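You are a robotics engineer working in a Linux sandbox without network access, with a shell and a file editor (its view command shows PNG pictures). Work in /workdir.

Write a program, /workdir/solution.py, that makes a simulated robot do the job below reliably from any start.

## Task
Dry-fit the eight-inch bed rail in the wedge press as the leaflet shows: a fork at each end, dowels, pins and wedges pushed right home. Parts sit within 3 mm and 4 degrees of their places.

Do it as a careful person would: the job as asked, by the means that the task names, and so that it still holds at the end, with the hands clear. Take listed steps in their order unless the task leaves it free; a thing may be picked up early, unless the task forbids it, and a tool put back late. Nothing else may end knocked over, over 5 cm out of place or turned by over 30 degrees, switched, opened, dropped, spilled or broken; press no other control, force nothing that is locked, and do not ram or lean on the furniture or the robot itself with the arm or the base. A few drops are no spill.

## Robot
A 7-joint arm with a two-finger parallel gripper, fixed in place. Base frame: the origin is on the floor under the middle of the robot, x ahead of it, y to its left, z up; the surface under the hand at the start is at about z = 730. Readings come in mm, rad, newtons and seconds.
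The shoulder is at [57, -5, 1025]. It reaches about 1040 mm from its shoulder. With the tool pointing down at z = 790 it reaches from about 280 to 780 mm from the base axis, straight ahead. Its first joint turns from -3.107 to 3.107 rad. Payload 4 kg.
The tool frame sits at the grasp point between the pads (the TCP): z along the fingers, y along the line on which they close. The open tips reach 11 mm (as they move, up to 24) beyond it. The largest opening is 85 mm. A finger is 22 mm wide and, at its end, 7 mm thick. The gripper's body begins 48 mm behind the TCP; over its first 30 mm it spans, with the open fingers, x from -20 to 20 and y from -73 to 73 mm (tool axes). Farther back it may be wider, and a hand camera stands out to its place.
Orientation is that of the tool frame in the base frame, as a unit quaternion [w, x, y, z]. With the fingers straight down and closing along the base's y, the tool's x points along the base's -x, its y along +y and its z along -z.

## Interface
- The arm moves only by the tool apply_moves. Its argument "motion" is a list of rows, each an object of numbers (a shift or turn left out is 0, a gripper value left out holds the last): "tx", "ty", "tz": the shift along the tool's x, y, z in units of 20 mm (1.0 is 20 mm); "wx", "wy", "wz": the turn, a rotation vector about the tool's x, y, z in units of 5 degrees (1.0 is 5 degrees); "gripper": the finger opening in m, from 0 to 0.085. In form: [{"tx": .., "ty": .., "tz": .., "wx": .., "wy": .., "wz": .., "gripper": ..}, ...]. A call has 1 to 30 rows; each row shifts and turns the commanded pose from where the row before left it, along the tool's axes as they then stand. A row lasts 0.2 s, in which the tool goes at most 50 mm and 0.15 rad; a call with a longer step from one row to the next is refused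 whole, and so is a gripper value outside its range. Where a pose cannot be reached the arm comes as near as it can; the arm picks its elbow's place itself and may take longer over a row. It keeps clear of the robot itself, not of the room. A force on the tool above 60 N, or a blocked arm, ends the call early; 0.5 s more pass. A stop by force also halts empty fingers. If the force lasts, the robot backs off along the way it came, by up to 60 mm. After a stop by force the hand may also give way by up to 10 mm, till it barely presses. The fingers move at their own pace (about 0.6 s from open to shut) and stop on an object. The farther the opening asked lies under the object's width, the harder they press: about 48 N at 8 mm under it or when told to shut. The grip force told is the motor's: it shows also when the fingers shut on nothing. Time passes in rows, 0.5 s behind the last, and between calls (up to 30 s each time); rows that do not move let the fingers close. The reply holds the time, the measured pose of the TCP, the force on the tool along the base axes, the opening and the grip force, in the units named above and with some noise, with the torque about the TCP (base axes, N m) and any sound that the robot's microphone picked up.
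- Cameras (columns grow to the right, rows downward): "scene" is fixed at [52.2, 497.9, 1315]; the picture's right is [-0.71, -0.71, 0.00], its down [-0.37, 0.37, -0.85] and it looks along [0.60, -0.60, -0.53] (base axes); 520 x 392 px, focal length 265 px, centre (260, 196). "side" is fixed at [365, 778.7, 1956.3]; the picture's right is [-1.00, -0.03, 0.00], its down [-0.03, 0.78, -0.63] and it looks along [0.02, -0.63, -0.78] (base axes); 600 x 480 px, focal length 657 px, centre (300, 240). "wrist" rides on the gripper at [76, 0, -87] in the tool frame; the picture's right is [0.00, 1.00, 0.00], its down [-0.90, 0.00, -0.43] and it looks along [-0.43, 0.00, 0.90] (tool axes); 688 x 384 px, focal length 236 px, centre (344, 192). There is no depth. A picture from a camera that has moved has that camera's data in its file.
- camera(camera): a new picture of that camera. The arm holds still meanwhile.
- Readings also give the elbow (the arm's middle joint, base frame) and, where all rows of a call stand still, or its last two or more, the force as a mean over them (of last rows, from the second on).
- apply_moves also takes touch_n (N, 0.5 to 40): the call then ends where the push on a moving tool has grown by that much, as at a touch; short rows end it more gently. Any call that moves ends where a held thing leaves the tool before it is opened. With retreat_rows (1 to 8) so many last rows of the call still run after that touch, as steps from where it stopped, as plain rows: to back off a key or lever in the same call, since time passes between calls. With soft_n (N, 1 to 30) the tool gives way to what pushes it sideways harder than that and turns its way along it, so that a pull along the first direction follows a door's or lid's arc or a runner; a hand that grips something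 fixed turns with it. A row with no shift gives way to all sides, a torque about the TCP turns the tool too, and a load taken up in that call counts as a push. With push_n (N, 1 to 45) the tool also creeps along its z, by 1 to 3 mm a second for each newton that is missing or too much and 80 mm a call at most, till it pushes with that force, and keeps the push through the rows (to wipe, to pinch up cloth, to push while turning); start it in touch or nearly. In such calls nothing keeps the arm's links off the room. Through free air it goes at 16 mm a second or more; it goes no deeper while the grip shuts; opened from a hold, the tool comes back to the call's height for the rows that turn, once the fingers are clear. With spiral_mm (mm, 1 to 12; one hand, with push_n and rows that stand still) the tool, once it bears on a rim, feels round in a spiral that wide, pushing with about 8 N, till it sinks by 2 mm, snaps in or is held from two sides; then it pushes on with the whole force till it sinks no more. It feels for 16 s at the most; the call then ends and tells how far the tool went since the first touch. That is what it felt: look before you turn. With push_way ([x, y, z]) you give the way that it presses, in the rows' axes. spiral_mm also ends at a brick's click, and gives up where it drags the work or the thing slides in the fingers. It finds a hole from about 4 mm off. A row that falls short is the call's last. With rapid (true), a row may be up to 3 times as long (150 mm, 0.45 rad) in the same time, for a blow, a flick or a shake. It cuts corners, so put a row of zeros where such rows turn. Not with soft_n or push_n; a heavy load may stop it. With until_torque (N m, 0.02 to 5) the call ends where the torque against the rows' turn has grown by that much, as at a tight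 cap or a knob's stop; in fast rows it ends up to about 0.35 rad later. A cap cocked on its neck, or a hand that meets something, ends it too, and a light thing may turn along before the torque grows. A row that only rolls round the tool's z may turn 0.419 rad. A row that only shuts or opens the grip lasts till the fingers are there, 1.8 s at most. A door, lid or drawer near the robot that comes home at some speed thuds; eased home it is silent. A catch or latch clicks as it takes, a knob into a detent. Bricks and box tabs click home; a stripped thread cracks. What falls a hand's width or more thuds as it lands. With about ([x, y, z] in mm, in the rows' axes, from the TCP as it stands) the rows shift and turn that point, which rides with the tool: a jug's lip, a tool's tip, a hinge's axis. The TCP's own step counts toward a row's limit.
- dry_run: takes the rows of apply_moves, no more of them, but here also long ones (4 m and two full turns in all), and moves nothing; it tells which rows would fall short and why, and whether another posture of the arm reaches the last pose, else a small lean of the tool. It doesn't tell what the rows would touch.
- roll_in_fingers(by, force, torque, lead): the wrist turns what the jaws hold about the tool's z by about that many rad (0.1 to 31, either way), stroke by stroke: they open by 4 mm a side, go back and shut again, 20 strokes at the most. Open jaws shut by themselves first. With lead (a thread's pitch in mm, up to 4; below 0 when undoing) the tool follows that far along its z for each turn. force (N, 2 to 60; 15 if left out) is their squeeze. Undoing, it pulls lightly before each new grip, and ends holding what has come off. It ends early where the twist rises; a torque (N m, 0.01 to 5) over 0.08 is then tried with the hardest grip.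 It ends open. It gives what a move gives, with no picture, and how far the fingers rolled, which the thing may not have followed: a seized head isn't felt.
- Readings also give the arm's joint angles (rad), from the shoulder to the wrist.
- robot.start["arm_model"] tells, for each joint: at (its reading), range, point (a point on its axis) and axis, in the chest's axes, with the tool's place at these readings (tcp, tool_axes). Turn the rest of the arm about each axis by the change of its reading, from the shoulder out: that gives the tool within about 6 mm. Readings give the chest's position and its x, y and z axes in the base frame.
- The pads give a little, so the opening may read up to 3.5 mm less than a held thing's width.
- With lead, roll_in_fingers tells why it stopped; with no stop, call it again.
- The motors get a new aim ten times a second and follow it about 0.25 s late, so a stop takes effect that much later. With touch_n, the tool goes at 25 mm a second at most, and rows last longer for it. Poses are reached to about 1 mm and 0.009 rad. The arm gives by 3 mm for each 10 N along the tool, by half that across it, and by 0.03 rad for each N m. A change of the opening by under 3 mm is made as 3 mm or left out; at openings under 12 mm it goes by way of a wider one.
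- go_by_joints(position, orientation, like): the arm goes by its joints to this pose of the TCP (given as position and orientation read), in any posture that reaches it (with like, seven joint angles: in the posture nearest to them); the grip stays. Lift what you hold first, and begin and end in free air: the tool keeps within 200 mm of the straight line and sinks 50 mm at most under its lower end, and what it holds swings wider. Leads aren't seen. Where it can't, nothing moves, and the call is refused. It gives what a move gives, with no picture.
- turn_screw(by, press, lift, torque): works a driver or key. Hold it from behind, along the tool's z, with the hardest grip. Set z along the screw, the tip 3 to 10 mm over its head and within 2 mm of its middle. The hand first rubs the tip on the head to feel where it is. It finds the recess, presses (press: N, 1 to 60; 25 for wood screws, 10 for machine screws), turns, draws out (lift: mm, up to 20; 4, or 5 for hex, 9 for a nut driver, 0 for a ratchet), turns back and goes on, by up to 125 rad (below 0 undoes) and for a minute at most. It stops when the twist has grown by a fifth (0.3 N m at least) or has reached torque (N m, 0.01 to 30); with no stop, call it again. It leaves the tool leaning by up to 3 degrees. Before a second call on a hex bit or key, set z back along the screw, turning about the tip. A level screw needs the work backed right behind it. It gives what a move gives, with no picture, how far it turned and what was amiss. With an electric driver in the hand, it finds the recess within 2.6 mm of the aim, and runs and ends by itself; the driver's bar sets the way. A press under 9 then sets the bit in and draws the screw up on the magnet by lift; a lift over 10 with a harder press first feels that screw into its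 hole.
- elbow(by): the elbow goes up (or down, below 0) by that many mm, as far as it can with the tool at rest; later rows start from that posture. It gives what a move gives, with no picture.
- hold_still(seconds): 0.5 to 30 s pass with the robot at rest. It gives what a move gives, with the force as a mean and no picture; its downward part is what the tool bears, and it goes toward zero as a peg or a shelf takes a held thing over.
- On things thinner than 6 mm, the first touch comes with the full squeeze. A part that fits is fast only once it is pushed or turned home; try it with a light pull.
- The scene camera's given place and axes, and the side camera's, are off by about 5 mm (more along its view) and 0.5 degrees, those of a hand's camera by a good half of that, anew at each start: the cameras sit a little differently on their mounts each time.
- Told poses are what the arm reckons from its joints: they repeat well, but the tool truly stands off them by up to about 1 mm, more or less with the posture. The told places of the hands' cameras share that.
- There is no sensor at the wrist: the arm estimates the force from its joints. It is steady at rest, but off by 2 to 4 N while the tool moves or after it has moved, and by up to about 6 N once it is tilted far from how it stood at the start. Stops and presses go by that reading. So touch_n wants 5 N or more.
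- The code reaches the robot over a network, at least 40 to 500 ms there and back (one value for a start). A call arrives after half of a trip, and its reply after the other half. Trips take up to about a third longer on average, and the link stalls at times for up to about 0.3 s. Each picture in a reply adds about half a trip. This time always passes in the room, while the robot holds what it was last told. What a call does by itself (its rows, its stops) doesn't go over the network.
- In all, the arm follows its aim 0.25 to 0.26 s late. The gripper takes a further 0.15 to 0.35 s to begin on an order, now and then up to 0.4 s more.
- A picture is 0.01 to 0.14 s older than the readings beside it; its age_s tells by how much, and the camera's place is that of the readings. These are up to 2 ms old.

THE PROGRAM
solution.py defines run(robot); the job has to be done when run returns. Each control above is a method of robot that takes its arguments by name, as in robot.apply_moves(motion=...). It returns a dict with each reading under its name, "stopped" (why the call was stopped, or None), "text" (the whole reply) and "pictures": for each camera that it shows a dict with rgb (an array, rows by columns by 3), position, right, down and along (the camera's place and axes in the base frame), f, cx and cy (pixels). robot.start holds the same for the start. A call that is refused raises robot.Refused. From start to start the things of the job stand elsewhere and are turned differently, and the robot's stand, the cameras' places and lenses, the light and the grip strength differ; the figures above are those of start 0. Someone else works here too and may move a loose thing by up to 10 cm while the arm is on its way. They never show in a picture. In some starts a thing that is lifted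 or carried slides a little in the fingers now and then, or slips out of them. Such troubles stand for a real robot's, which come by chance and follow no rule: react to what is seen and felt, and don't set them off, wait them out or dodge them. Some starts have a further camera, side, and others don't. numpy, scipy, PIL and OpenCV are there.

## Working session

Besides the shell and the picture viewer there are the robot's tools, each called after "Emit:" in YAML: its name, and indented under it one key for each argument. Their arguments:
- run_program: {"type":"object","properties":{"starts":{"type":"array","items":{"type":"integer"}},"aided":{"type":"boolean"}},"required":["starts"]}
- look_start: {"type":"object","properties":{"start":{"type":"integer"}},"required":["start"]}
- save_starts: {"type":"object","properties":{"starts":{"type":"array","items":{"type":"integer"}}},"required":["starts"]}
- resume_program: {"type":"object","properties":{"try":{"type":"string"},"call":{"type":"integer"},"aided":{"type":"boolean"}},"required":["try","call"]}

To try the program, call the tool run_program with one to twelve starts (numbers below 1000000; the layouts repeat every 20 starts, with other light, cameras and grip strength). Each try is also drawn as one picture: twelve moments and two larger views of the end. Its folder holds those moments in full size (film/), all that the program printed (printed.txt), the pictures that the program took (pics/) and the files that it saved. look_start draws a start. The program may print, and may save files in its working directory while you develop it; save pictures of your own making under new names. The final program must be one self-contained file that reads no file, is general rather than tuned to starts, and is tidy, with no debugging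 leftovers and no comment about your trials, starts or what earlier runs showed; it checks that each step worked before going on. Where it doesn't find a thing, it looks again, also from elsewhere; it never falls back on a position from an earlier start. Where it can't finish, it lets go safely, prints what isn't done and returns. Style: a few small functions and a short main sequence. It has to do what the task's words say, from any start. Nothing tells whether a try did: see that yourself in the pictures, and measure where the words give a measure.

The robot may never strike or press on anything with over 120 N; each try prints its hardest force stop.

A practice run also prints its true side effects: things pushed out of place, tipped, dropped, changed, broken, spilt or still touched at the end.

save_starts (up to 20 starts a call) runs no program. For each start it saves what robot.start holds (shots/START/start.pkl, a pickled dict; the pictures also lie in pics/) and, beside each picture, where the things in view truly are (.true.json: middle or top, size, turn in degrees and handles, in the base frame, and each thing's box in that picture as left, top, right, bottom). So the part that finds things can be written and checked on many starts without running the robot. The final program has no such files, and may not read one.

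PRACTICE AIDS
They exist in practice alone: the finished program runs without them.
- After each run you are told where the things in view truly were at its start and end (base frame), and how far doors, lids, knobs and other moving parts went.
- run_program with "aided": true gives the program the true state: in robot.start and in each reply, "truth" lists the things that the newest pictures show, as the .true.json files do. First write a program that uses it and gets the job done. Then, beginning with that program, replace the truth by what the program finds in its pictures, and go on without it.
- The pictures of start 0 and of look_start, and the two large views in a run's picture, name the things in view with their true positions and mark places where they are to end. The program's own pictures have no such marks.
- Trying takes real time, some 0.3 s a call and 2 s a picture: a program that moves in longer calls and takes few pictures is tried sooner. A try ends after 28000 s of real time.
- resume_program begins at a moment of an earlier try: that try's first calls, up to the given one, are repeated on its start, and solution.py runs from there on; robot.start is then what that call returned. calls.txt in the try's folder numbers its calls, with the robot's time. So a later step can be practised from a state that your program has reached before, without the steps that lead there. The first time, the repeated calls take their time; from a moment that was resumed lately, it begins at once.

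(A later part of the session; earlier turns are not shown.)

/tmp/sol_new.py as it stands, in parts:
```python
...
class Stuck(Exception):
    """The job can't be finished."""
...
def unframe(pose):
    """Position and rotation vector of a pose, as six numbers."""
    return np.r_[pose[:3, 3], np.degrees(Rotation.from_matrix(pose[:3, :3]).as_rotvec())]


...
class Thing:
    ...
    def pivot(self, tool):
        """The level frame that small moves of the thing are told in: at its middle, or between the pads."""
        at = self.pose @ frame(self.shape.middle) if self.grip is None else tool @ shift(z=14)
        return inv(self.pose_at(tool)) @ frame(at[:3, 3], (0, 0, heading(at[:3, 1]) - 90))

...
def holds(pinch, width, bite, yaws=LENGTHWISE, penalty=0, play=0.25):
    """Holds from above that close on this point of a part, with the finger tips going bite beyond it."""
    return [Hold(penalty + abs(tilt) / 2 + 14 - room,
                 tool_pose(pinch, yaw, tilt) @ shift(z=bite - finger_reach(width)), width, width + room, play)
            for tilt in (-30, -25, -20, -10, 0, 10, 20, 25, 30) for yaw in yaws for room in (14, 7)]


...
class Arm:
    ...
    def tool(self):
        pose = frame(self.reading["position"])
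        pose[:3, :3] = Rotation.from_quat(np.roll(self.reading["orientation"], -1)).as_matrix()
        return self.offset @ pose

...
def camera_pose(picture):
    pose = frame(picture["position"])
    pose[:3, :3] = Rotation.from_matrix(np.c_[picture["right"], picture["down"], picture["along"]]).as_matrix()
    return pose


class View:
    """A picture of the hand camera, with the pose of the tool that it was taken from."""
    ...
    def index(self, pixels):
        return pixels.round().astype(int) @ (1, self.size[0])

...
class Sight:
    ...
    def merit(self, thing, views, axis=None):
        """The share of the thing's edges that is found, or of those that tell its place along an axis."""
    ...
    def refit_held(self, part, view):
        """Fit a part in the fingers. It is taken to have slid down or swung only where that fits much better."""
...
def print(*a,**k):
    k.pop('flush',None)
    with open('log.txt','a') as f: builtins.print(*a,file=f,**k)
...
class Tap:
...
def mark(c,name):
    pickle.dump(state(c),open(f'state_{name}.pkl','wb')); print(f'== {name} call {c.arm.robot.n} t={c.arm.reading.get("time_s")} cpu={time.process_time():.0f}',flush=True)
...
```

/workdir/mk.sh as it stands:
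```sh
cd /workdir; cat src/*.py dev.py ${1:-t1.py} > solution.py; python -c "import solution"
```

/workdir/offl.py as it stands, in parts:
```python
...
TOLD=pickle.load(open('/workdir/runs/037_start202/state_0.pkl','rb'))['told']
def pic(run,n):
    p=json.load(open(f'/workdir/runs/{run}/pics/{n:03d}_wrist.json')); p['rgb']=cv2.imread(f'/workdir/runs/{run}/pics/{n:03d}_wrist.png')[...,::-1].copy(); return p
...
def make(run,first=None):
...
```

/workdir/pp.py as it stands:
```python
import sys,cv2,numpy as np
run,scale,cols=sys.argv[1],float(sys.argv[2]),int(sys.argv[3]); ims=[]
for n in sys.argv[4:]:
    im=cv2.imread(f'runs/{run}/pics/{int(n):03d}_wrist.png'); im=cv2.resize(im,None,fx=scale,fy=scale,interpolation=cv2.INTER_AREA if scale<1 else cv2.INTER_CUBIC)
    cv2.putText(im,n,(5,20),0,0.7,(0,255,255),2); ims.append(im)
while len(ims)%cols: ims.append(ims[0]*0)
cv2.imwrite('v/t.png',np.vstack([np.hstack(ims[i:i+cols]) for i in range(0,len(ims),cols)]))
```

View /workdir/v/t.png

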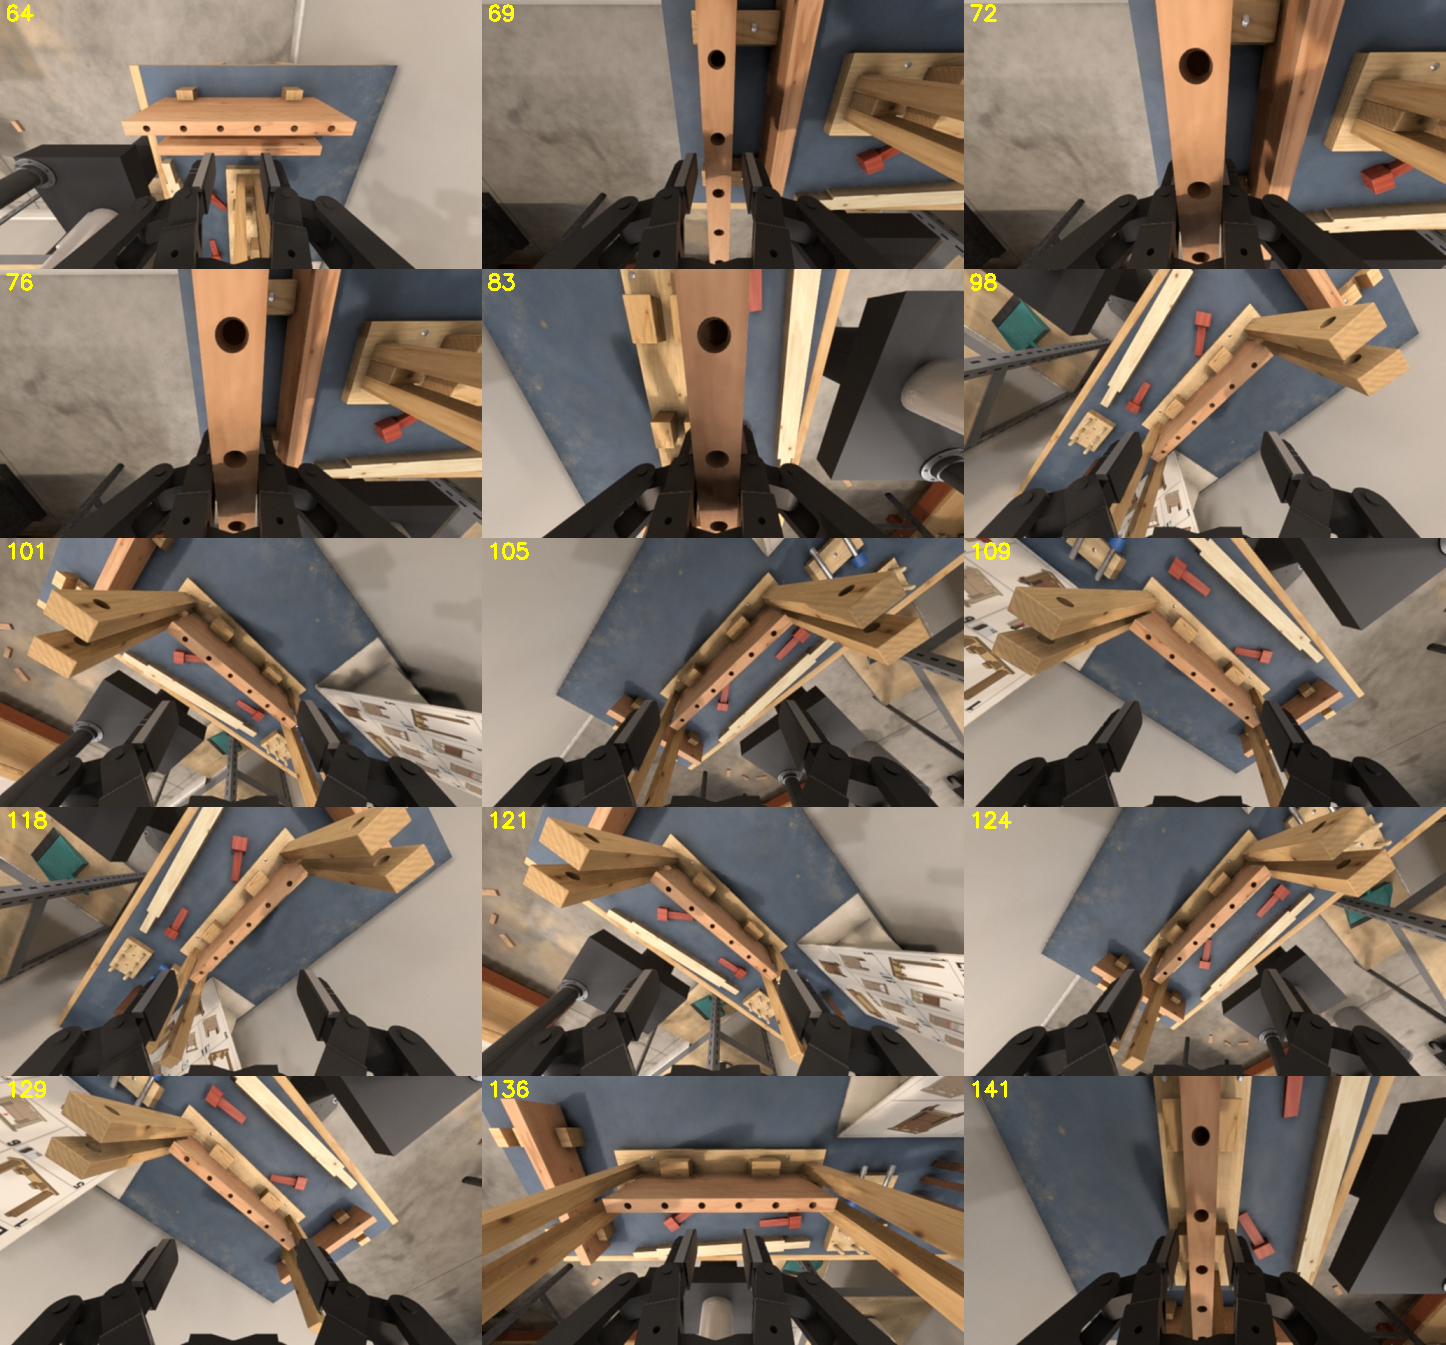

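```bash
cd /workdir && ls runs/049_start507/pics/*wrist.png | sed 's/.*\///; s/_wrist.png//' | tr '\n' ' '; python pp.py 049_start507 0.7 3 145 148 154 156 159 163 167 170 173 185 188 192 195 203 206; cat runs/049_start507/printed.txt; cat runs/049_start507/pics/083_wrist.json
```

```text
000 003 008 013 020 022 026 029 032 037 040 044 047 052 057 064 069 072 076 083 098 101 105 109 118 121 124 129 136 141 145 148 154 156 159 163 167 170 173 185 188 192 195 203 206 209 214 220 225 228 231 239 241 243 246 249 253 256 259 262 265 268 278 283 289 294 Trying again: the wide board met something on its way.
Trying again: the arm was stopped on its way: stopped in row 1: the held thing left the tool; the commanded pose is now the measured one.
Trying again: the wide board has slid too far in the fingers.
Trying again: the wide board doesn't go in.
Trying again: the wide board met something on its way.
Trying again: the wide board met something on its way.
Trying again: the wide board met something on its way.
Stopped: the wide board doesn't go home. Not fitted: wide board, dowel, dowel, dowel, dowel, dowel, dowel, narrow board, fork, fork, batten, pin, pin, wedge, wedge.
{"position": [402.4, -92.3, 999.4], "right": [-1.0, -0.0004, 0.0004], "down": [-0.0002, 0.9047, 0.426], "along": [-0.0006, 0.426, -0.9047], "f": 235.7, "cx": 344.0, "cy": 192.0, "age_s": 0.028}
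```

View /workdir/v/t.png

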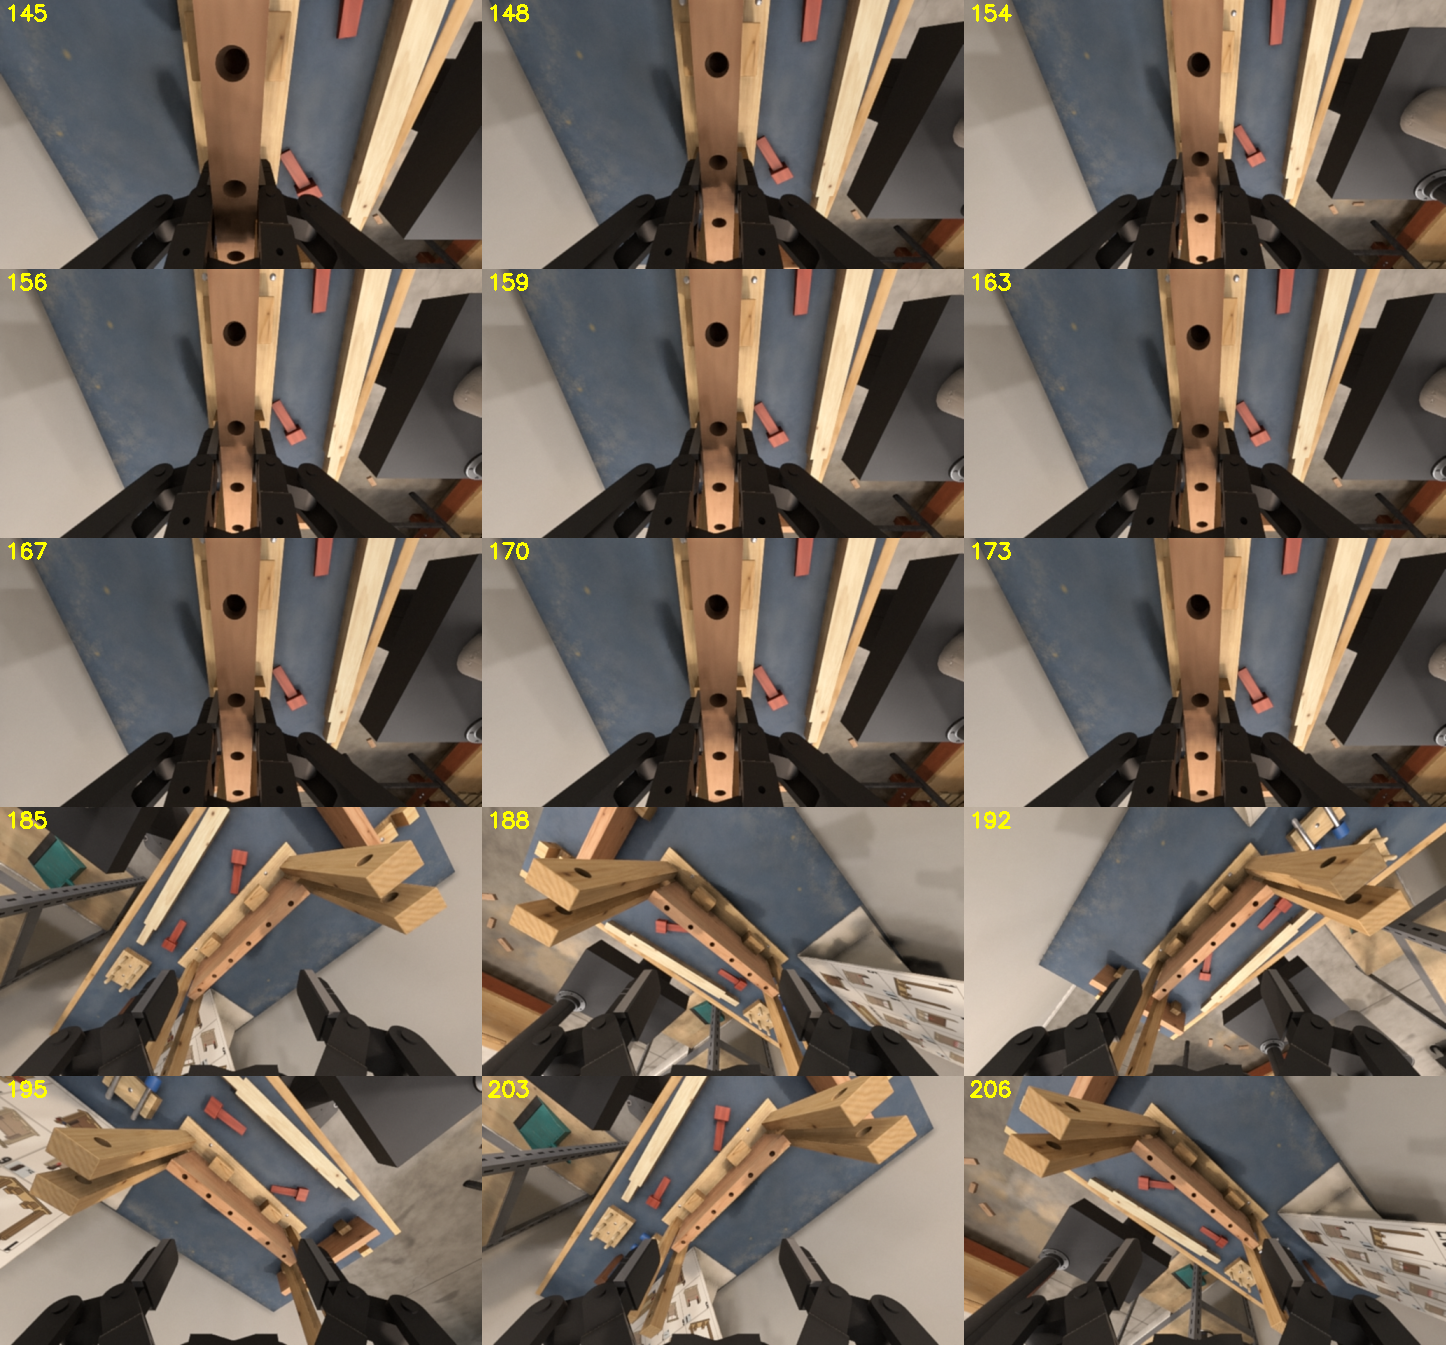

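```bash
cd /workdir && python pp.py 049_start507 0.7 3 220 225 228 231 239 241 243 246 249 253 256 259 262 265 268 278 283 289 ; cut -c1-170 runs/049_start507/calls.txt | sed -n 135,263p | awk '{printf "%s %s %s; ",$1,$2,substr($4,1,3)}'; cat dev.py t1.py
```

```text
135 237.2 app; 136 238.0 app; 137 238.1 cam; 138 239.5 app; 139 242.0 app; 140 242.7 app; 141 242.8 cam; 142 245.9 app; 143 246.7 app; 144 246.8 cam; 145 250.2 app; 146 250.2 cam; 147 252.8 app; 148 254.8 app; 149 255.8 app; 150 258.6 app; 151 260.0 app; 152 262.3 app; 153 264.4 app; 154 266.6 app; 155 268.8 app; 156 270.2 app; 157 270.3 cam; 158 272.6 app; 159 274.6 app; 160 274.7 cam; 161 277.1 app; 162 279.1 app; 163 279.2 cam; 164 281.7 app; 165 283.4 app; 166 283.5 cam; 167 289.5 app; 168 291.7 app; 169 293.9 app; 170 296.1 app; 171 298.2 app; 172 299.4 app; 173 299.5 cam; 174 301.8 app; 175 303.8 app; 176 303.8 cam; 177 306.3 app; 178 308.2 app; 179 308.3 cam; 180 310.1 elb; 181 312.2 app; 182 314.2 app; 183 314.3 cam; 184 316.3 app; 185 318.6 app; 186 320.7 app; 187 323.6 app; 188 324.6 app; 189 324.7 cam; 190 327.2 app; 191 329.4 app; 192 330.4 app; 193 330.4 cam; 194 332.9 app; 195 334.1 app; 196 334.2 cam; 197 335.2 app; 198 336.8 app; 199 336.8 cam; 200 340.4 app; 201 342.6 app; 202 344.8 app; 203 347.0 app; 204 349.2 app; 205 351.1 app; 206 351.1 cam; 207 355.0 app; 208 355.1 cam; 209 356.9 app; 210 356.9 cam; 211 359.1 app; 212 359.9 app; 213 360.0 cam; 214 361.6 app; 215 362.4 app; 216 362.4 cam; 217 364.3 app; 218 365.1 app; 219 365.2 cam; 220 367.3 app; 221 368.1 app; 222 368.2 cam; 223 370.1 app; 224 370.8 app; 225 370.9 cam; 226 373.0 app; 227 373.8 app; 228 373.8 cam; 229 376.1 app; 230 376.8 app; 231 376.9 cam; 232 378.8 app; 233 379.6 app; 234 379.7 cam; 235 382.1 app; 236 382.8 app; 237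 386.5 app; 238 388.7 app; 239 391.0 app; 240 393.1 app; 241 395.7 app; 242 398.4 app; 243 398.5 cam; 244 400.3 app; 245 403.3 app; 246 405.5 app; 247 406.6 app; 248 406.7 cam; 249 408.8 app; 250 412.0 app; 251 414.2 app; 252 415.5 app; 253 415.6 cam; 254 417.5 app; 255 420.5 app; 256 422.6 app; 257 423.8 app; 258 423.9 cam; 259 425.9 app; 260 427.0 app; 261 428.5 app; 262 429.6 app; 263 432.4 app; 
VERB=False
import builtins
def print(*a,**k):
    k.pop('flush',None)
    with open('log.txt','a') as f: builtins.print(*a,file=f,**k)
import re,pickle,json,time,os,copy,traceback
np.set_printoptions(precision=2,suppress=True,linewidth=200)
class Tap:
    def __init__(s,robot,n=0): s.r=robot; s.n=n; s.start=robot.start; s.Refused=robot.Refused; s.log=[]
    def __getattr__(s,k):
        f=getattr(s.r,k)
        def g(**a):
            r=f(**a); s.n+=1; s.last=r
            if k=='apply_moves':
                t=[l for l in r['text'].split('\n') if l and not re.match(r'(time_s|position|orientation|wrist_|opening|gripper_force|joint angles|elbow|chest)',l)]
                t=' | '.join(t)
                if t and (VERB or re.search('short|reach|limit|thud|click|sound|block|left the',t)): print('  TEXT',s.n,t[:400],np.array(r['joint angles']))
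            return r
        return g
def state(c):
    return dict(mount=c.sight.mount,told=c.sight.told_mount,cast=c.sight.cast,sharp=c.sight.clarity,aim=c.arm.aim,offset=c.arm.offset,reading={k:v for k,v in c.arm.reading.items() if k!='pictures'},
        things=[{k:(list(v) if k=='hold' and v else v) for k,v in t.__dict__.items() if k in('pose','grip','hides_others','hold','lost','origin','tried')} for t in c.sight.things],
        seats=[(None if s.part is None else c.parts.index(s.part),None) for s in c.seats],n=c.arm.robot.n)
def restore(c,d):
    c.sight.mount,c.sight.told_mount,c.sight.cast,c.sight.clarity,c.arm.aim,c.arm.offset,c.arm.reading=[d[k] for k in('mount','told','cast','sharp','aim','offset','reading')]
    for t,x in zip(c.sight.things,d['things']): t.__dict__.update(x)
    for s,(i,turn) in zip(c.seats,d['seats']): 
        s.part=None if i is None else c.parts[i]
    c.first_views=c.first_views or [None]; c.sight.clarity=c.sight.clarity or 1.0
    c.held=next((t for t in c.parts if t.grip is not None),None)
    c.bench.pose=c.walls.pose=c.rack.pose=c.press.pose
    for t in c.parts:
        if isinstance(t.hold,list): t.hold=Hold(*(t.hold+[0.25])[:5])
def mark(c,name):
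    pickle.dump(state(c),open(f'state_{name}.pkl','wb')); print(f'== {name} call {c.arm.robot.n} t={c.arm.reading.get("time_s")} cpu={time.process_time():.0f}',flush=True)
_look=Cell.look
def look(c):
    v=_look(c); n=c.arm.robot.n
    pickle.dump((c.arm.robot.last['pictures']['wrist'],v.tool,dict(state(c),truth=c.arm.robot.last.get('truth'))),open(f'look_{n:04d}.pkl','wb')); return v
Cell.look=look
def begin(robot,path=None):
    if path is None: return Cell(Tap(robot))
    d=pickle.load(open(path,'rb')); d=d[2] if isinstance(d,tuple) else d; t=Tap(robot,d['n']); t.start=dict(d['reading'],pictures={'wrist':dict(position=(0,0,0),right=(1,0,0),down=(0,1,0),along=(0,0,1))}); c=Cell(t); restore(c,d); c.first_views=first_views(os.path.dirname(path)); return c
TN={'wide cherry board':'wide board','narrow cherry board':'narrow board','shouldered batten':'batten','walnut fork':'fork','steel pin':'pin','red wedge':'wedge','fluted dowel':'dowel'}
_look2=Cell.look
def look(c):
    v=_look2(c); tr=c.arm.robot.last.get('truth')
    if tr and c.first_views and c.parts[-1].pose is not None:
        tr=tr['things'] if isinstance(tr,dict) else tr
        for t in tr:
            k=TN.get(t['name'])
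            if not k: continue
            cand=[(np.array(t['centre'])-apply(p.pose_at(v.tool),p.shape.middle),p) for p in c.parts if p.name==k and p.pose is not None]
            if not cand: continue
            d,p=min(cand,key=lambda x:norm(x[0]))
            if p.grip is not None: print('   true held',c.arm.robot.n,k,v.tool[:3,:3].T@d,'tilt',t['tilt'])
            elif norm(d)>4: print('   TRUE off',c.arm.robot.n,k,d,t['yaw'],t['tilt'],t['foot_top_z'])
    return v
Cell.look=look

def first_views(run):
    import glob
    L=[pickle.load(open(f,'rb')) for f in sorted(glob.glob(run+'/look_00[0123]*.pkl'))]
    return [View(p,t,85) for p,t,d in L if d['things'][2]['pose'] is None][-11:]
_find=find
def find(c,part):
    try: _find(c,part)
    finally:
        tr=c.arm.robot.last.get('truth') or []; tr=tr['things'] if isinstance(tr,dict) else tr
        T=[t for t in tr if TN.get(t['name'])==part.name and all(norm(np.array(t['centre'])-p.centre)>8 for p in c.parts if p is not part and p.pose is not None)]
        print('  find truth',[(apply(inv(c.press.pose),t['centre']).round(),t['tilt']) for t in T])
_complete=complete
def complete(c,s):
    i=c.seats.index(s)
    if i==0: mark(c,0)
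    _complete(c,s); mark(c,i+1)
_run=run
def run(robot):
    _run(Tap(robot))
    for l in open('log.txt'):
        if l.startswith(('Stopped','The hand')): builtins.print(l)
```

View /workdir/v/t.png

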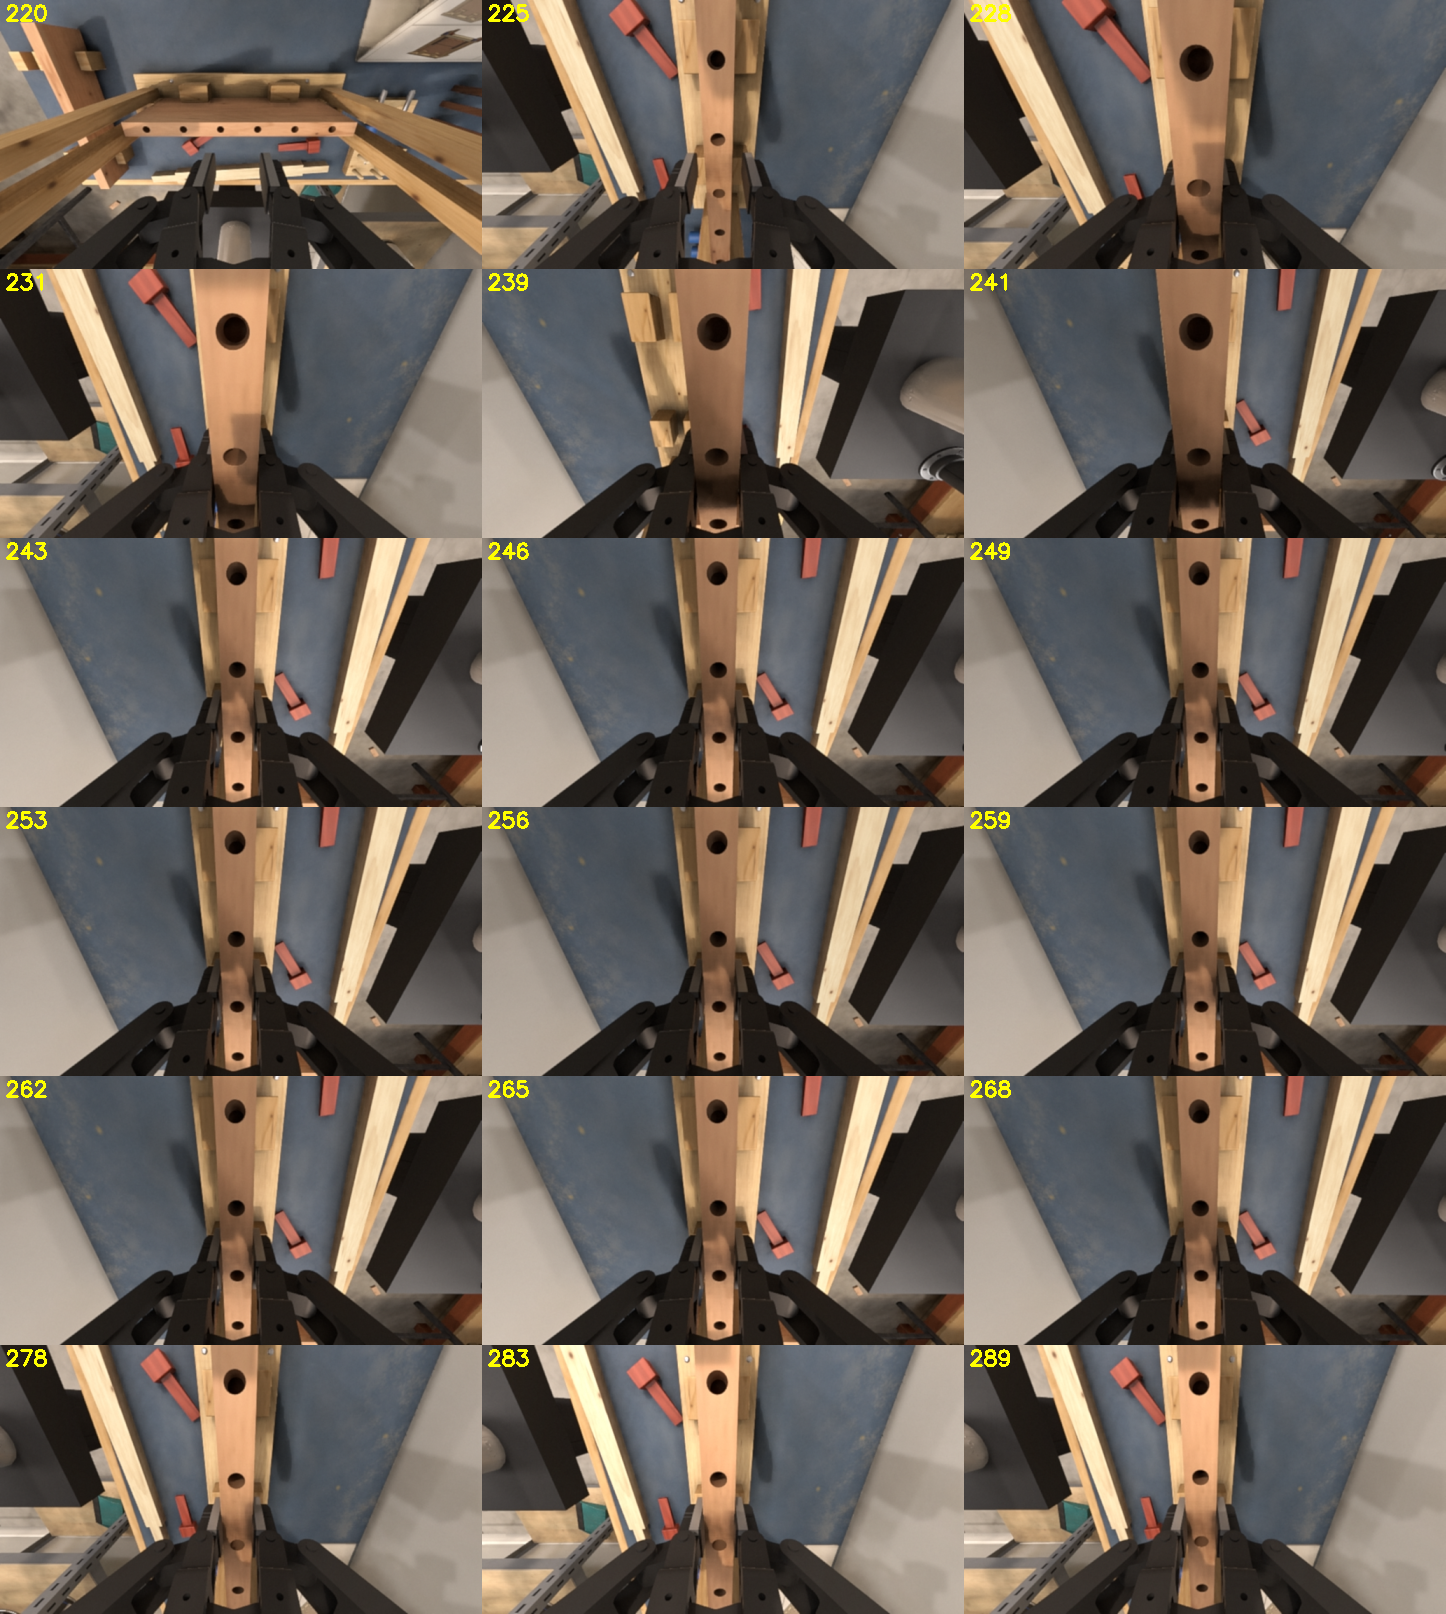

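```bash
cd /workdir && cat t7.py; cat > t9.py <<'EOF'
_complete=complete
def complete(c,s):
    i=c.seats.index(s)
    if i==0: mark(c,0)
    if i>=1: raise Stuck('enough')
    _complete(c,s); mark(c,i+1)
_run=run
VERB=True
def run(robot):
    _run(Tap(robot))
    for l in open('log.txt'):
        if l.startswith(('Stopped','The hand')): builtins.print(l)
EOF
sh mk.sh t9.py
```

```text
# long parts are held beside their middles
_c3=complete
def complete(c,s):
    i=c.seats.index(s)
    if i==0:
        mark(c,0)
        if apply(inv(c.press.pose),c.parts[1].centre)[2]>39:
            for p in c.parts[:3]: p.holds=[h for h in p.holds if (h.tool@shift(z=finger_reach(h.width)))[0,3]>50]
    if i>10: raise Stuck('harness end')
    _c3(c,s); mark(c,i+1)
_run=run
def run(robot):
    _run(Tap(robot))
```

Emit:
run_program:
  starts: [507]
  aided: true

```text
start 507: the program crashed; ended at 64 s after 47 calls; force stops 0; side effects: none; picture: runs/050_start507/film.png
truly, at the start (base frame, mm): wide cherry board middle [445.0, 346.0, 805.0], turned 0.0 degrees; narrow cherry board middle [445.0, 274.0, 773.0], turned 0.0 degrees; shouldered batten middle [289.0, -13.0, 741.0], turned -86.0 degrees; walnut fork middle [404.0, -446.0, 782.0], turned -108.0 degrees; steel pin middle [445.0, -294.0, 755.0], turned -90.0 degrees; red wedge middle [378.0, 71.0, 740.0], turned 123.0 degrees; walnut fork middle [474.0, -461.0, 782.0], turned -102.0 degrees; steel pin middle [445.0, -347.0, 755.0], turned -90.0 degrees; red wedge middle [360.0, -153.0, 740.0], turned -82.0 degrees; fluted dowel middle [298.0, -296.0, 756.0], turned -90.0 degrees; fluted dowel middle [298.0, -340.0, 756.0], turned -90.0 degrees; fluted dowel middle [298.0, -384.0, 756.0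], turned -90.0 degrees; fluted dowel middle [342.0, -296.0, 756.0], turned -90.0 degrees; fluted dowel middle [342.0, -340.0, 756.0], turned -90.0 degrees; fluted dowel middle [342.0, -384.0, 756.0], turned -90.0 degrees
truly, at the end (base frame, mm): wide cherry board middle [445.0, 346.0, 805.0], turned 0.0 degrees; narrow cherry board middle [445.0, 274.0, 773.0], turned 0.0 degrees; shouldered batten middle [289.0, -13.0, 741.0], turned -86.0 degrees; walnut fork middle [404.0, -446.0, 782.0], turned -108.0 degrees; steel pin middle [445.0, -294.0, 755.0], turned -90.0 degrees; red wedge middle [378.0, 71.0, 740.0], turned 123.0 degrees; walnut fork middle [474.0, -461.0, 782.0], turned -102.0 degrees; steel pin middle [445.0, -347.0, 755.0], turned -90.0 degrees; red wedge middle [360.0, -153.0, 740.0], turned -82.0 degrees; fluted dowel middle [298.0, -296.0, 756.0], turned -90.0 degrees; fluted dowel middle [298.0, -340.0, 756.0], turned -90.0 degrees; fluted dowel middle [298.0, -384.0, 756.0], turned -90.0 degrees; fluted dowel middle [342.0, -296.0, 756.0], turned -90.0 degrees; fluted dowel middle [342.0, -340.0, 756.0], turned -90.0 degrees; fluted dowel middle [342.0, -384.0, 756.0], turned -90.0 degrees
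Traceback (most recent call last):
  File "solution.py", line 1609, in run
    _run(Tap(robot))
    ~~~~^^^^^^^^^^^^
  File "solution.py", line 1514, in run
    complete(cell, left[0])
    ~~~~~~~~^^^^^^^^^^^^^^^
  File "solution.py", line 1605, in complete
    _complete(c,s); mark(c,i+1)
    ~~~~~~~~~^^^^^
  File "solution.py", line 1598, in complete
    _complete(c,s); mark(c,i+1)
    ~~~~~~~~~^^^^^
  File "solution.py", line 1598, in complete
    _complete(c,s); mark(c,i+1)
    ~~~~~~~~~^^^^^
  File "solution.py", line 1598, in complete
    _complete(c,s); mark(c,i+1)
    ~~~~~~~~~^^^^^
  File "solution.py", line 1597, in complete
    if i==0: mark(c,0)
             ~~~~^^^^^
  File "solution.py", line 1557, in mark
    pickle.dump(state(c),open(f'state_{name}.pkl','wb')); print(f'== {name} call {c.arm.robot.n} t={c.arm.reading.get("time_s")} cpu={time.process_time():.0f}',flush=True)
                                                          ~~~~~^^^^^^^^^^^^^^^^^^^^^^^^^^^^^^^^^^^^^^^^^^^^^^^^^^^^^^^^^^^^^^^^^^^^^^^^^^^^^^^^^^^^^^^^^^^^^^^^^^^^^^^^^^^^
  File "solution.py", line 1527, in print
    with open('log.txt','a') as f: builtins.print(*a,file=f,**k)
         ~~~~^^^^^^^^^^^^^^^
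RecursionError: maximum recursion depth exceeded
```

```bash
cd /workdir && cat > t9.py <<'EOF'
_c9=complete
def complete(c,s):
    if c.seats.index(s)>=1: raise Stuck('enough')
    _c9(c,s)
_run=run
VERB=True
def run(robot):
    _run(Tap(robot))
EOF
sh mk.sh t9.py
```

```text
(no output)
```

Emit:
run_program:
  starts: [507]
  aided: true

```text
start 507: the program ran to its end; ended at 143 s after 82 calls; force stops 0; side effects: none; picture: runs/051_start507/film.png
truly, at the start (base frame, mm): wide cherry board middle [445.0, 346.0, 805.0], turned 0.0 degrees; narrow cherry board middle [445.0, 274.0, 773.0], turned 0.0 degrees; shouldered batten middle [289.0, -13.0, 741.0], turned -86.0 degrees; walnut fork middle [404.0, -446.0, 782.0], turned -108.0 degrees; steel pin middle [445.0, -294.0, 755.0], turned -90.0 degrees; red wedge middle [378.0, 71.0, 740.0], turned 123.0 degrees; walnut fork middle [474.0, -461.0, 782.0], turned -102.0 degrees; steel pin middle [445.0, -347.0, 755.0], turned -90.0 degrees; red wedge middle [360.0, -153.0, 740.0], turned -82.0 degrees; fluted dowel middle [298.0, -296.0, 756.0], turned -90.0 degrees; fluted dowel middle [298.0, -340.0, 756.0], turned -90.0 degrees; fluted dowel middle [298.0, -384.0, 756.0], turned -90.0 degrees; fluted dowel middle [342.0, -296.0, 756.0], turned -90.0 degrees; fluted dowel middle [342.0, -340.0, 756.0], turned -90.0 degrees; fluted dowel middle [342.0, -384.0, 756.0], turned -90.0 degrees
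truly, at the end (base frame, mm): wide cherry board middle [467.0, -15.0, 815.0], turned -90.0 degrees; narrow cherry board middle [445.0, 274.0, 773.0], turned 0.0 degrees; shouldered batten middle [289.0, -13.0, 741.0], turned -86.0 degrees; walnut fork middle [404.0, -446.0, 782.0], turned -108.0 degrees; steel pin middle [445.0, -294.0, 755.0], turned -90.0 degrees; red wedge middle [378.0, 71.0, 740.0], turned 123.0 degrees; walnut fork middle [474.0, -461.0, 782.0], turned -102.0 degrees; steel pin middle [445.0, -347.0, 755.0], turned -90.0 degrees; red wedge middle [360.0, -153.0, 740.0], turned -82.0 degrees; fluted dowel middle [298.0, -296.0, 756.0], turned -90.0 degrees; fluted dowel middle [298.0, -340.0, 756.0], turned -90.0 degrees; fluted dowel middle [298.0, -384.0, 756.0], turned -90.0 degrees; fluted dowel middle [342.0, -296.0, 756.0], turned -90.0 degrees; fluted dowel middle [342.0, -384.0, 756.0], turned -90.0 degrees
```

```bash
cd /workdir && grep -v 'found\|PRESS' runs/051_start507/log.txt | cut -c1-230 | tail -n +30 | head -120
```

```text
  ELBOW 40 53.14430493165805 [0.094, 0.309, -0.548, 1.375, -0.093, 1.323, 0.979]
   -> 53.861300710730866 [0.093, 0.309, -0.548, 1.377, -0.096, 1.321, 0.983]
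  TEXT 42 joints allow a turn about the tool's z of: [4.189, -3.142] [ 0.12  0.31 -0.56  1.39 -0.11  1.28  0.95]
  ELBOW 43 55.26936925677924 [0.124, 0.312, -0.562, 1.389, -0.113, 1.278, 0.948]
   -> 10.950905369531068 [0.469, 0.265, -0.066, 1.403, -0.29, 1.306, 1.093]
  TEXT 45 joints allow a turn about the tool's z of: [4.712, -1.396] [ 0.15  0.17  0.    1.45 -0.3   1.54  1.63]
  TEXT 46 joints allow a turn about the tool's z of: [5.061, -1.047] [-0.01  0.1   0.07  1.52 -0.25  1.64  2.  ]
== 0 call 47 t=63.6 cpu=33
  hold wide board 1.3 [-0.07 -0.    0.  ] 34
  TEXT 48 mean force: [0.1, 0.12, -1.68] | joints allow a turn about the tool's z of: [5.061, -1.047] [-0.01  0.1   0.07  1.52 -0.25  1.64  2.  ]
  TEXT 49 joints allow a turn about the tool's z of: [4.538, -2.094] [ 0.48  0.33 -0.02  1.19 -0.07  1.59  1.18]
  TEXT 50 joints allow a turn about the tool's z of: [4.538, -2.793] [ 0.74  0.54 -0.01  1.23  0.01  1.37  0.82]
  TEXT 51 joints allow a turn about the tool's z of: [4.538, -2.967] [ 0.74  0.56 -0.01  1.29  0.01  1.29  0.82]
   sees 52 wide board 1.06 [ 0.   -0.43 -0.24  0.01  0.    0.03]
  TEXT 53 joints allow a turn about the tool's z of: [3.665, -3.84] [ 0.84  0.55  0.18  1.31 -0.1   1.29  0.01]
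  TEXT 54 joints allow a turn about the tool's z of: [3.142, -4.538] [ 0.93  0.59  0.34  1.42 -0.21  1.16 -0.56]
  TEXT 55 joints allow a turn about the tool's z of: [3.142, -4.538] [ 0.92  0.65  0.32  1.5  -0.23  1.03 -0.54]
   sees 56 wide board 1.08 [ 0.04  0.15 -0.05  0.    0.    0.06]
  TEXT 57 joints allow a turn about the tool's z of: [3.142, -4.538] [ 0.91  0.71  0.3   1.54 -0.25  0.92 -0.52]
  TEXT 58 mean force: [0.08, 1.58, 0.76] | joints allow a turn about the tool's z of: [3.142, -4.538] [ 0.91  0.71  0.3   1.54 -0.25  0.92 -0.53]
  shut 19.6 58.8 [0.1 1.7 0.7]
  TEXT 60 joints allow a turn about the tool's z of: [3.142, -4.538] [ 0.91  0.68  0.31  1.52 -0.24  0.97 -0.54]
  TEXT 61 joints allow a turn about the tool's z of: [3.142, -4.538] [ 0.92  0.65  0.32  1.5  -0.22  1.03 -0.55]
   true held 62 wide board [-0.33 -0.11 -0.1 ] tilt 0
   grip 62 wide board 0.4 [-0.02  0.26 -0.06 -0.   -0.01  0.04] 19.6
  TEXT 63 joints allow a turn about the tool's z of: [2.793, -4.014] [ 0.91  0.51  0.36  1.01 -0.17  1.65 -0.61]
  TEXT 64 joints allow a turn about the tool's z of: [2.618, -4.189] [ 0.77  0.33  0.55  1.13 -0.17  1.71 -0.9 ]
  TEXT 65 joints allow a turn about the tool's z of: [2.443, -4.363] [ 0.65  0.09  0.73  1.42 -0.07  1.65 -1.38]
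  TEXT 66 joints allow a turn about the tool's z of: [2.793, -4.538] [ 0.59  0.2   0.77  1.96 -0.17  1.04 -1.32]
  TEXT 67 joints allow a turn about the tool's z of: [2.967, -5.934] [ 0.53  0.3   0.73  2.06 -0.26  0.87 -1.23]
   true held 68 wide board [-0.45  0.21  0.32] tilt 0
   grip 68 wide board 0.1 [ 0.    0.02 -0.03  0.   -0.01 -0.01] 19.6
  TEXT 69 joints allow a turn about the tool's z of: [2.618, -5.76] [ 0.45  0.44  0.69  1.86 -0.34  0.96 -1.19]
   true held 70 wide board [-1.36 -0.04  0.07] tilt 0
   grip 70 wide board 0.1 [ 0.05 -0.   -0.04  0.   -0.01  0.01] 19.6
  TEXT 71 joints allow a turn about the tool's z of: [2.618, -5.76] [ 0.44  0.46  0.67  1.89 -0.36  0.91 -1.16]
   true held 72 wide board [-0.94 -0.41  0.5 ] tilt 0
   grip 72 wide board 0.0 [ 0.01  0.01  0.    0.   -0.01  0.01] 19.6
  mouth [ 0.4  -0.58  0.25 -0.32 -0.07  0.1 ]
  TEXT 73 joints allow a turn about the tool's z of: [2.618, -5.76] [ 0.43  0.48  0.66  1.91 -0.38  0.87 -1.15]
   true held 74 wide board [-1.24 -0.2   0.57] tilt 0
   grip 74 wide board 0.1 [ 0.02 -0.05  0.01  0.   -0.   -0.01] 19.6
  TEXT 75 joints allow a turn about the tool's z of: [2.618, -5.76] [ 0.39  0.54  0.62  1.94 -0.44  0.79 -1.1 ]
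  in wide board [0. 0. 0.] [ 0.1  -0.19  0.62 -0.16 -0.08  0.08] [1.  0.  1.2] None
  TEXT 76 mean force: [1.62, 0.87, -0.6] | joints allow a turn about the tool's z of: [2.618, -5.76] [ 0.39  0.54  0.62  1.94 -0.44  0.79 -1.1 ]
  TEXT 77 joints allow a turn about the tool's z of: [2.618, -5.76] [ 0.45  0.43  0.68  1.86 -0.33  0.96 -1.19]
  ELBOW 77 80.60660420257044 [0.452, 0.433, 0.682, 1.864, -0.333, 0.956, -1.192]
   -> 56.96200290006196 [0.333, 0.407, 0.513, 1.859, -0.248, 0.935, -1.279]
  TEXT 79 joints allow a turn about the tool's z of: [3.316, -5.061] [ 0.24  0.35  0.38  1.8  -0.14  1.02 -0.71]
  TEXT 80 joints allow a turn about the tool's z of: [4.363, -4.189] [ 0.1   0.33  0.18  1.82 -0.07  1.    0.11]
  seated 81 wide board 1.05 [-0.27 -0.1   0.38 -0.06  0.12 -0.03]
== 1 call 81 t=140.4 cpu=37
Stopped: enough. Not fitted: dowel, dowel, dowel, dowel, dowel, dowel, narrow board, fork, fork, batten, pin, pin, wedge, wedge.
  TEXT 82 joints allow a turn about the tool's z of: [3.316, -3.142] [ 0.1   0.2   0.18  1.36 -0.04  1.58  0.08]
```

```bash
cd /workdir && cat o43.py; cat > o56.py <<'EOF'
from offl import *
run='049_start507'
c=make(run); part=c.parts[0]; hold=part.holds[0]
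pickle.dump((c.sight.mount,c.sight.cast,c.sight.clarity,[t.pose for t in c.sight.things]),open('c507.pkl','wb'))
def V(n,op=19.6): return View(pic(run,n),camera_pose(pic(run,n))@inv(TOLD),op)
for seq in ((72,76,83),(145,148,154,156,159,163,167,170,173),(228,231,239,241,243,246,249,253,278,283,289)):
    part.grip=inv(hold.tool); part.hold=hold; g0=part.grip
    for n in seq:
        v=V(n); c.sight.refit_held(part,v)
        print(n,unframe(inv(g0@part.pivot(v.tool))@part.grip@part.pivot(v.tool)),round(c.sight.merit(part,[v],2),2),round(c.sight.merit(part,[v]),2),'in press',unframe(inv(c.press.pose)@v.tool@part.grip))
EOF
python o56.py 2>&1 | grep -v 'found\|PRESS'
```

```text
import glob,pickle,sys,os,types,cv2,numpy as np
src=''.join(open(f).read() for f in sorted(glob.glob('/workdir/src/*.py')))
src='\n'.join(l for l in src.split('\n') if not l.endswith('#D'))
exec(compile(src,'src','exec'),globals())
_p=print
exec(compile(open('dev.py').read().split('_look=Cell.look')[0].replace("def print(","def print2(")+'''
def first_views(run):
    L=[pickle.load(open(f,'rb')) for f in sorted(glob.glob(run+'/look_00[0123]*.pkl'))]
    return [View(p,t,85) for p,t,d in L if d['things'][2]['pose'] is None][-11:]
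''','dev','exec'),globals())
def cell_at(run,n):
    p,t,d=pickle.load(open(f'runs/{run}/look_{n:04d}.pkl','rb'))
    r=types.SimpleNamespace(n=n,start=dict(d['reading'],pictures={'wrist':p})); c=Cell(r); restore(c,d); c.first_views=first_views('runs/'+run); return c
def views(run,a,b):
    out=[]
    for f in sorted(glob.glob(f'runs/{run}/look_*.pkl')):
        n=int(f[-8:-4])
        if a<=n<=b:
            p,t,d=pickle.load(open(f,'rb')); v=View(p,t,d['reading']['opening']); v.n=n; v.rgb=p['rgb']; v.truth=d.get('truth'); out.append(v)
    return out
def crops(c,V,place,half=60,scale=3,cols=4,out='v/t.png'):
    ims=[]
    for v in V:
        px=v.pixels(apply(inv(v.tool@c.sight.mount),place[None]))[0].astype(int)
        im=cv2.copyMakeBorder(v.rgb[...,::-1],400,400,400,400,0); px=np.clip(px+400,half,np.array(im.shape[1::-1])-half)
        im=cv2.resize(im[px[1]-half:px[1]+half,px[0]-half:px[0]+half],None,fx=scale,fy=scale,interpolation=cv2.INTER_CUBIC); cv2.putText(im,str(v.n),(5,20),0,0.7,(0,255,255),2); ims.append(im)
    while len(ims)%cols: ims.append(ims[0]*0)
    cv2.imwrite(out,np.vstack([np.hstack(ims[i:i+cols]) for i in range(0,len(ims),cols)]))
72 [ 0.13  0.05  0.14 -0.    0.01  0.09] 1.06 1.08 in press [360.67  20.94   7.97  -0.38   0.06 -90.04]
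76 [ 0.14  0.09  0.13 -0.    0.    0.13] 1.06 1.05 in press [360.09  21.65  52.36  -0.34   0.03 -89.99]
83 [ 0.15  0.09  0.16  0.   -0.01  0.1 ] 1.04 1.01 in press [  -1.16   65.04   79.59   -0.57    0.01 -179.81]
145 [-0.36 -0.16 -0.05  0.   -0.03 -0.14] 0.99 0.93 in press [  -1.63   -1.04   18.12   -0.25   -0.07 -179.95]
148 [  0.64  -0.05 -20.37   0.    -0.13  -0.13] 1.06 1.03 in press [  -0.63   -0.38   41.46   -0.14   -0.07 -179.91]
154 [  1.    -0.1  -23.89   0.01  -0.28  -0.01] 1.02 1.01 in press [  -0.79   -1.     89.4     0.17   -0.   -179.79]
156 [  1.01  -0.07 -23.87   0.01  -0.28   0.03] 1.06 1.04 in press [  -1.12   -0.07   61.31    0.16    0.03 -179.73]
159 [  0.93  -0.02 -23.67   0.01  -0.26   0.02] 1.05 1.03 in press [  -3.32   -0.1    59.44   -0.92   -0.04 -179.91]
163 [  0.17  -0.1  -23.84   0.01   2.24   0.04] 1.05 1.05 in press [  -7.1     0.21   59.64   -4.14   -0.23 -179.91]
167 [  1.24  -0.03 -23.75   0.01   2.25   0.06] 1.1 1.08 in press [ -1.91  -0.49  59.59   0.52   0.06 179.81]
170 [  1.32   0.01 -23.7    0.01   2.27   0.04] 1.08 1.07 in press [ -1.69   1.68  59.52   0.47  -0.01 179.78]
173 [  1.39  -0.03 -23.71   0.01   2.28   0.1 ] 1.07 1.05 in press [ -0.5   -0.74  48.59   0.18  -0.12 179.97]
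228 [-0.55 -0.11 -0.14  0.   -0.03 -0.19] 1.02 0.98 in press [-1.5  -0.08 18.43  0.15  0.25  0.06]
231 [-0.69 -0.12 -0.17  0.   -0.05 -0.23] 1.05 1.02 in press [-0.58  0.38 61.66  0.18  0.24  0.06]
239 [-0.72 -0.18 -0.12 -0.   -0.05 -0.13] 1.11 1.09 in press [ -0.52  66.31  79.96   0.2   -0.1  179.99]
241 [-0.79 -0.19  0.03 -0.   -0.04 -0.06] 1.07 1.02 in press [  -0.76    0.57   79.63   -0.21    0.16 -179.91]
243 [-0.74 -0.57  0.16 -0.   -0.03 -0.05] 0.5 0.42 in press [  -0.58   -1.     64.23   -0.25    0.08 -179.92]
246 [-0.78 -0.6   0.16 -0.   -0.03 -0.03] 0.48 0.38 in press [ -0.68  -0.98  64.05   0.22   0.46 179.94]
249 [-0.83 -0.58  0.19 -0.   -0.03 -0.02] 0.49 0.38 in press [ -0.64  -0.95  64.11   0.18   0.5  179.95]
253 [-0.83 -0.56  0.19 -0.   -0.03 -0.02] 0.5 0.39 in press [ -0.68  -1.    64.11   0.2    0.56 179.92]
278 [-0.79 -1.91 -7.22  0.   -2.31  0.01] 0.67 0.76 in press [-3.95 -0.34 84.96 -0.12  2.19  0.39]
283 [-1.04 -1.92 -7.47  0.   -2.33  0.03] 0.66 0.75 in press [-0.85 -1.44 91.22 -0.13  0.03 -0.14]
289 [-0.96 -2.   -8.95  0.   -2.89  0.06] 0.66 0.77 in press [-1.74 -0.25 91.27 -0.16  0.69  0.04]
```

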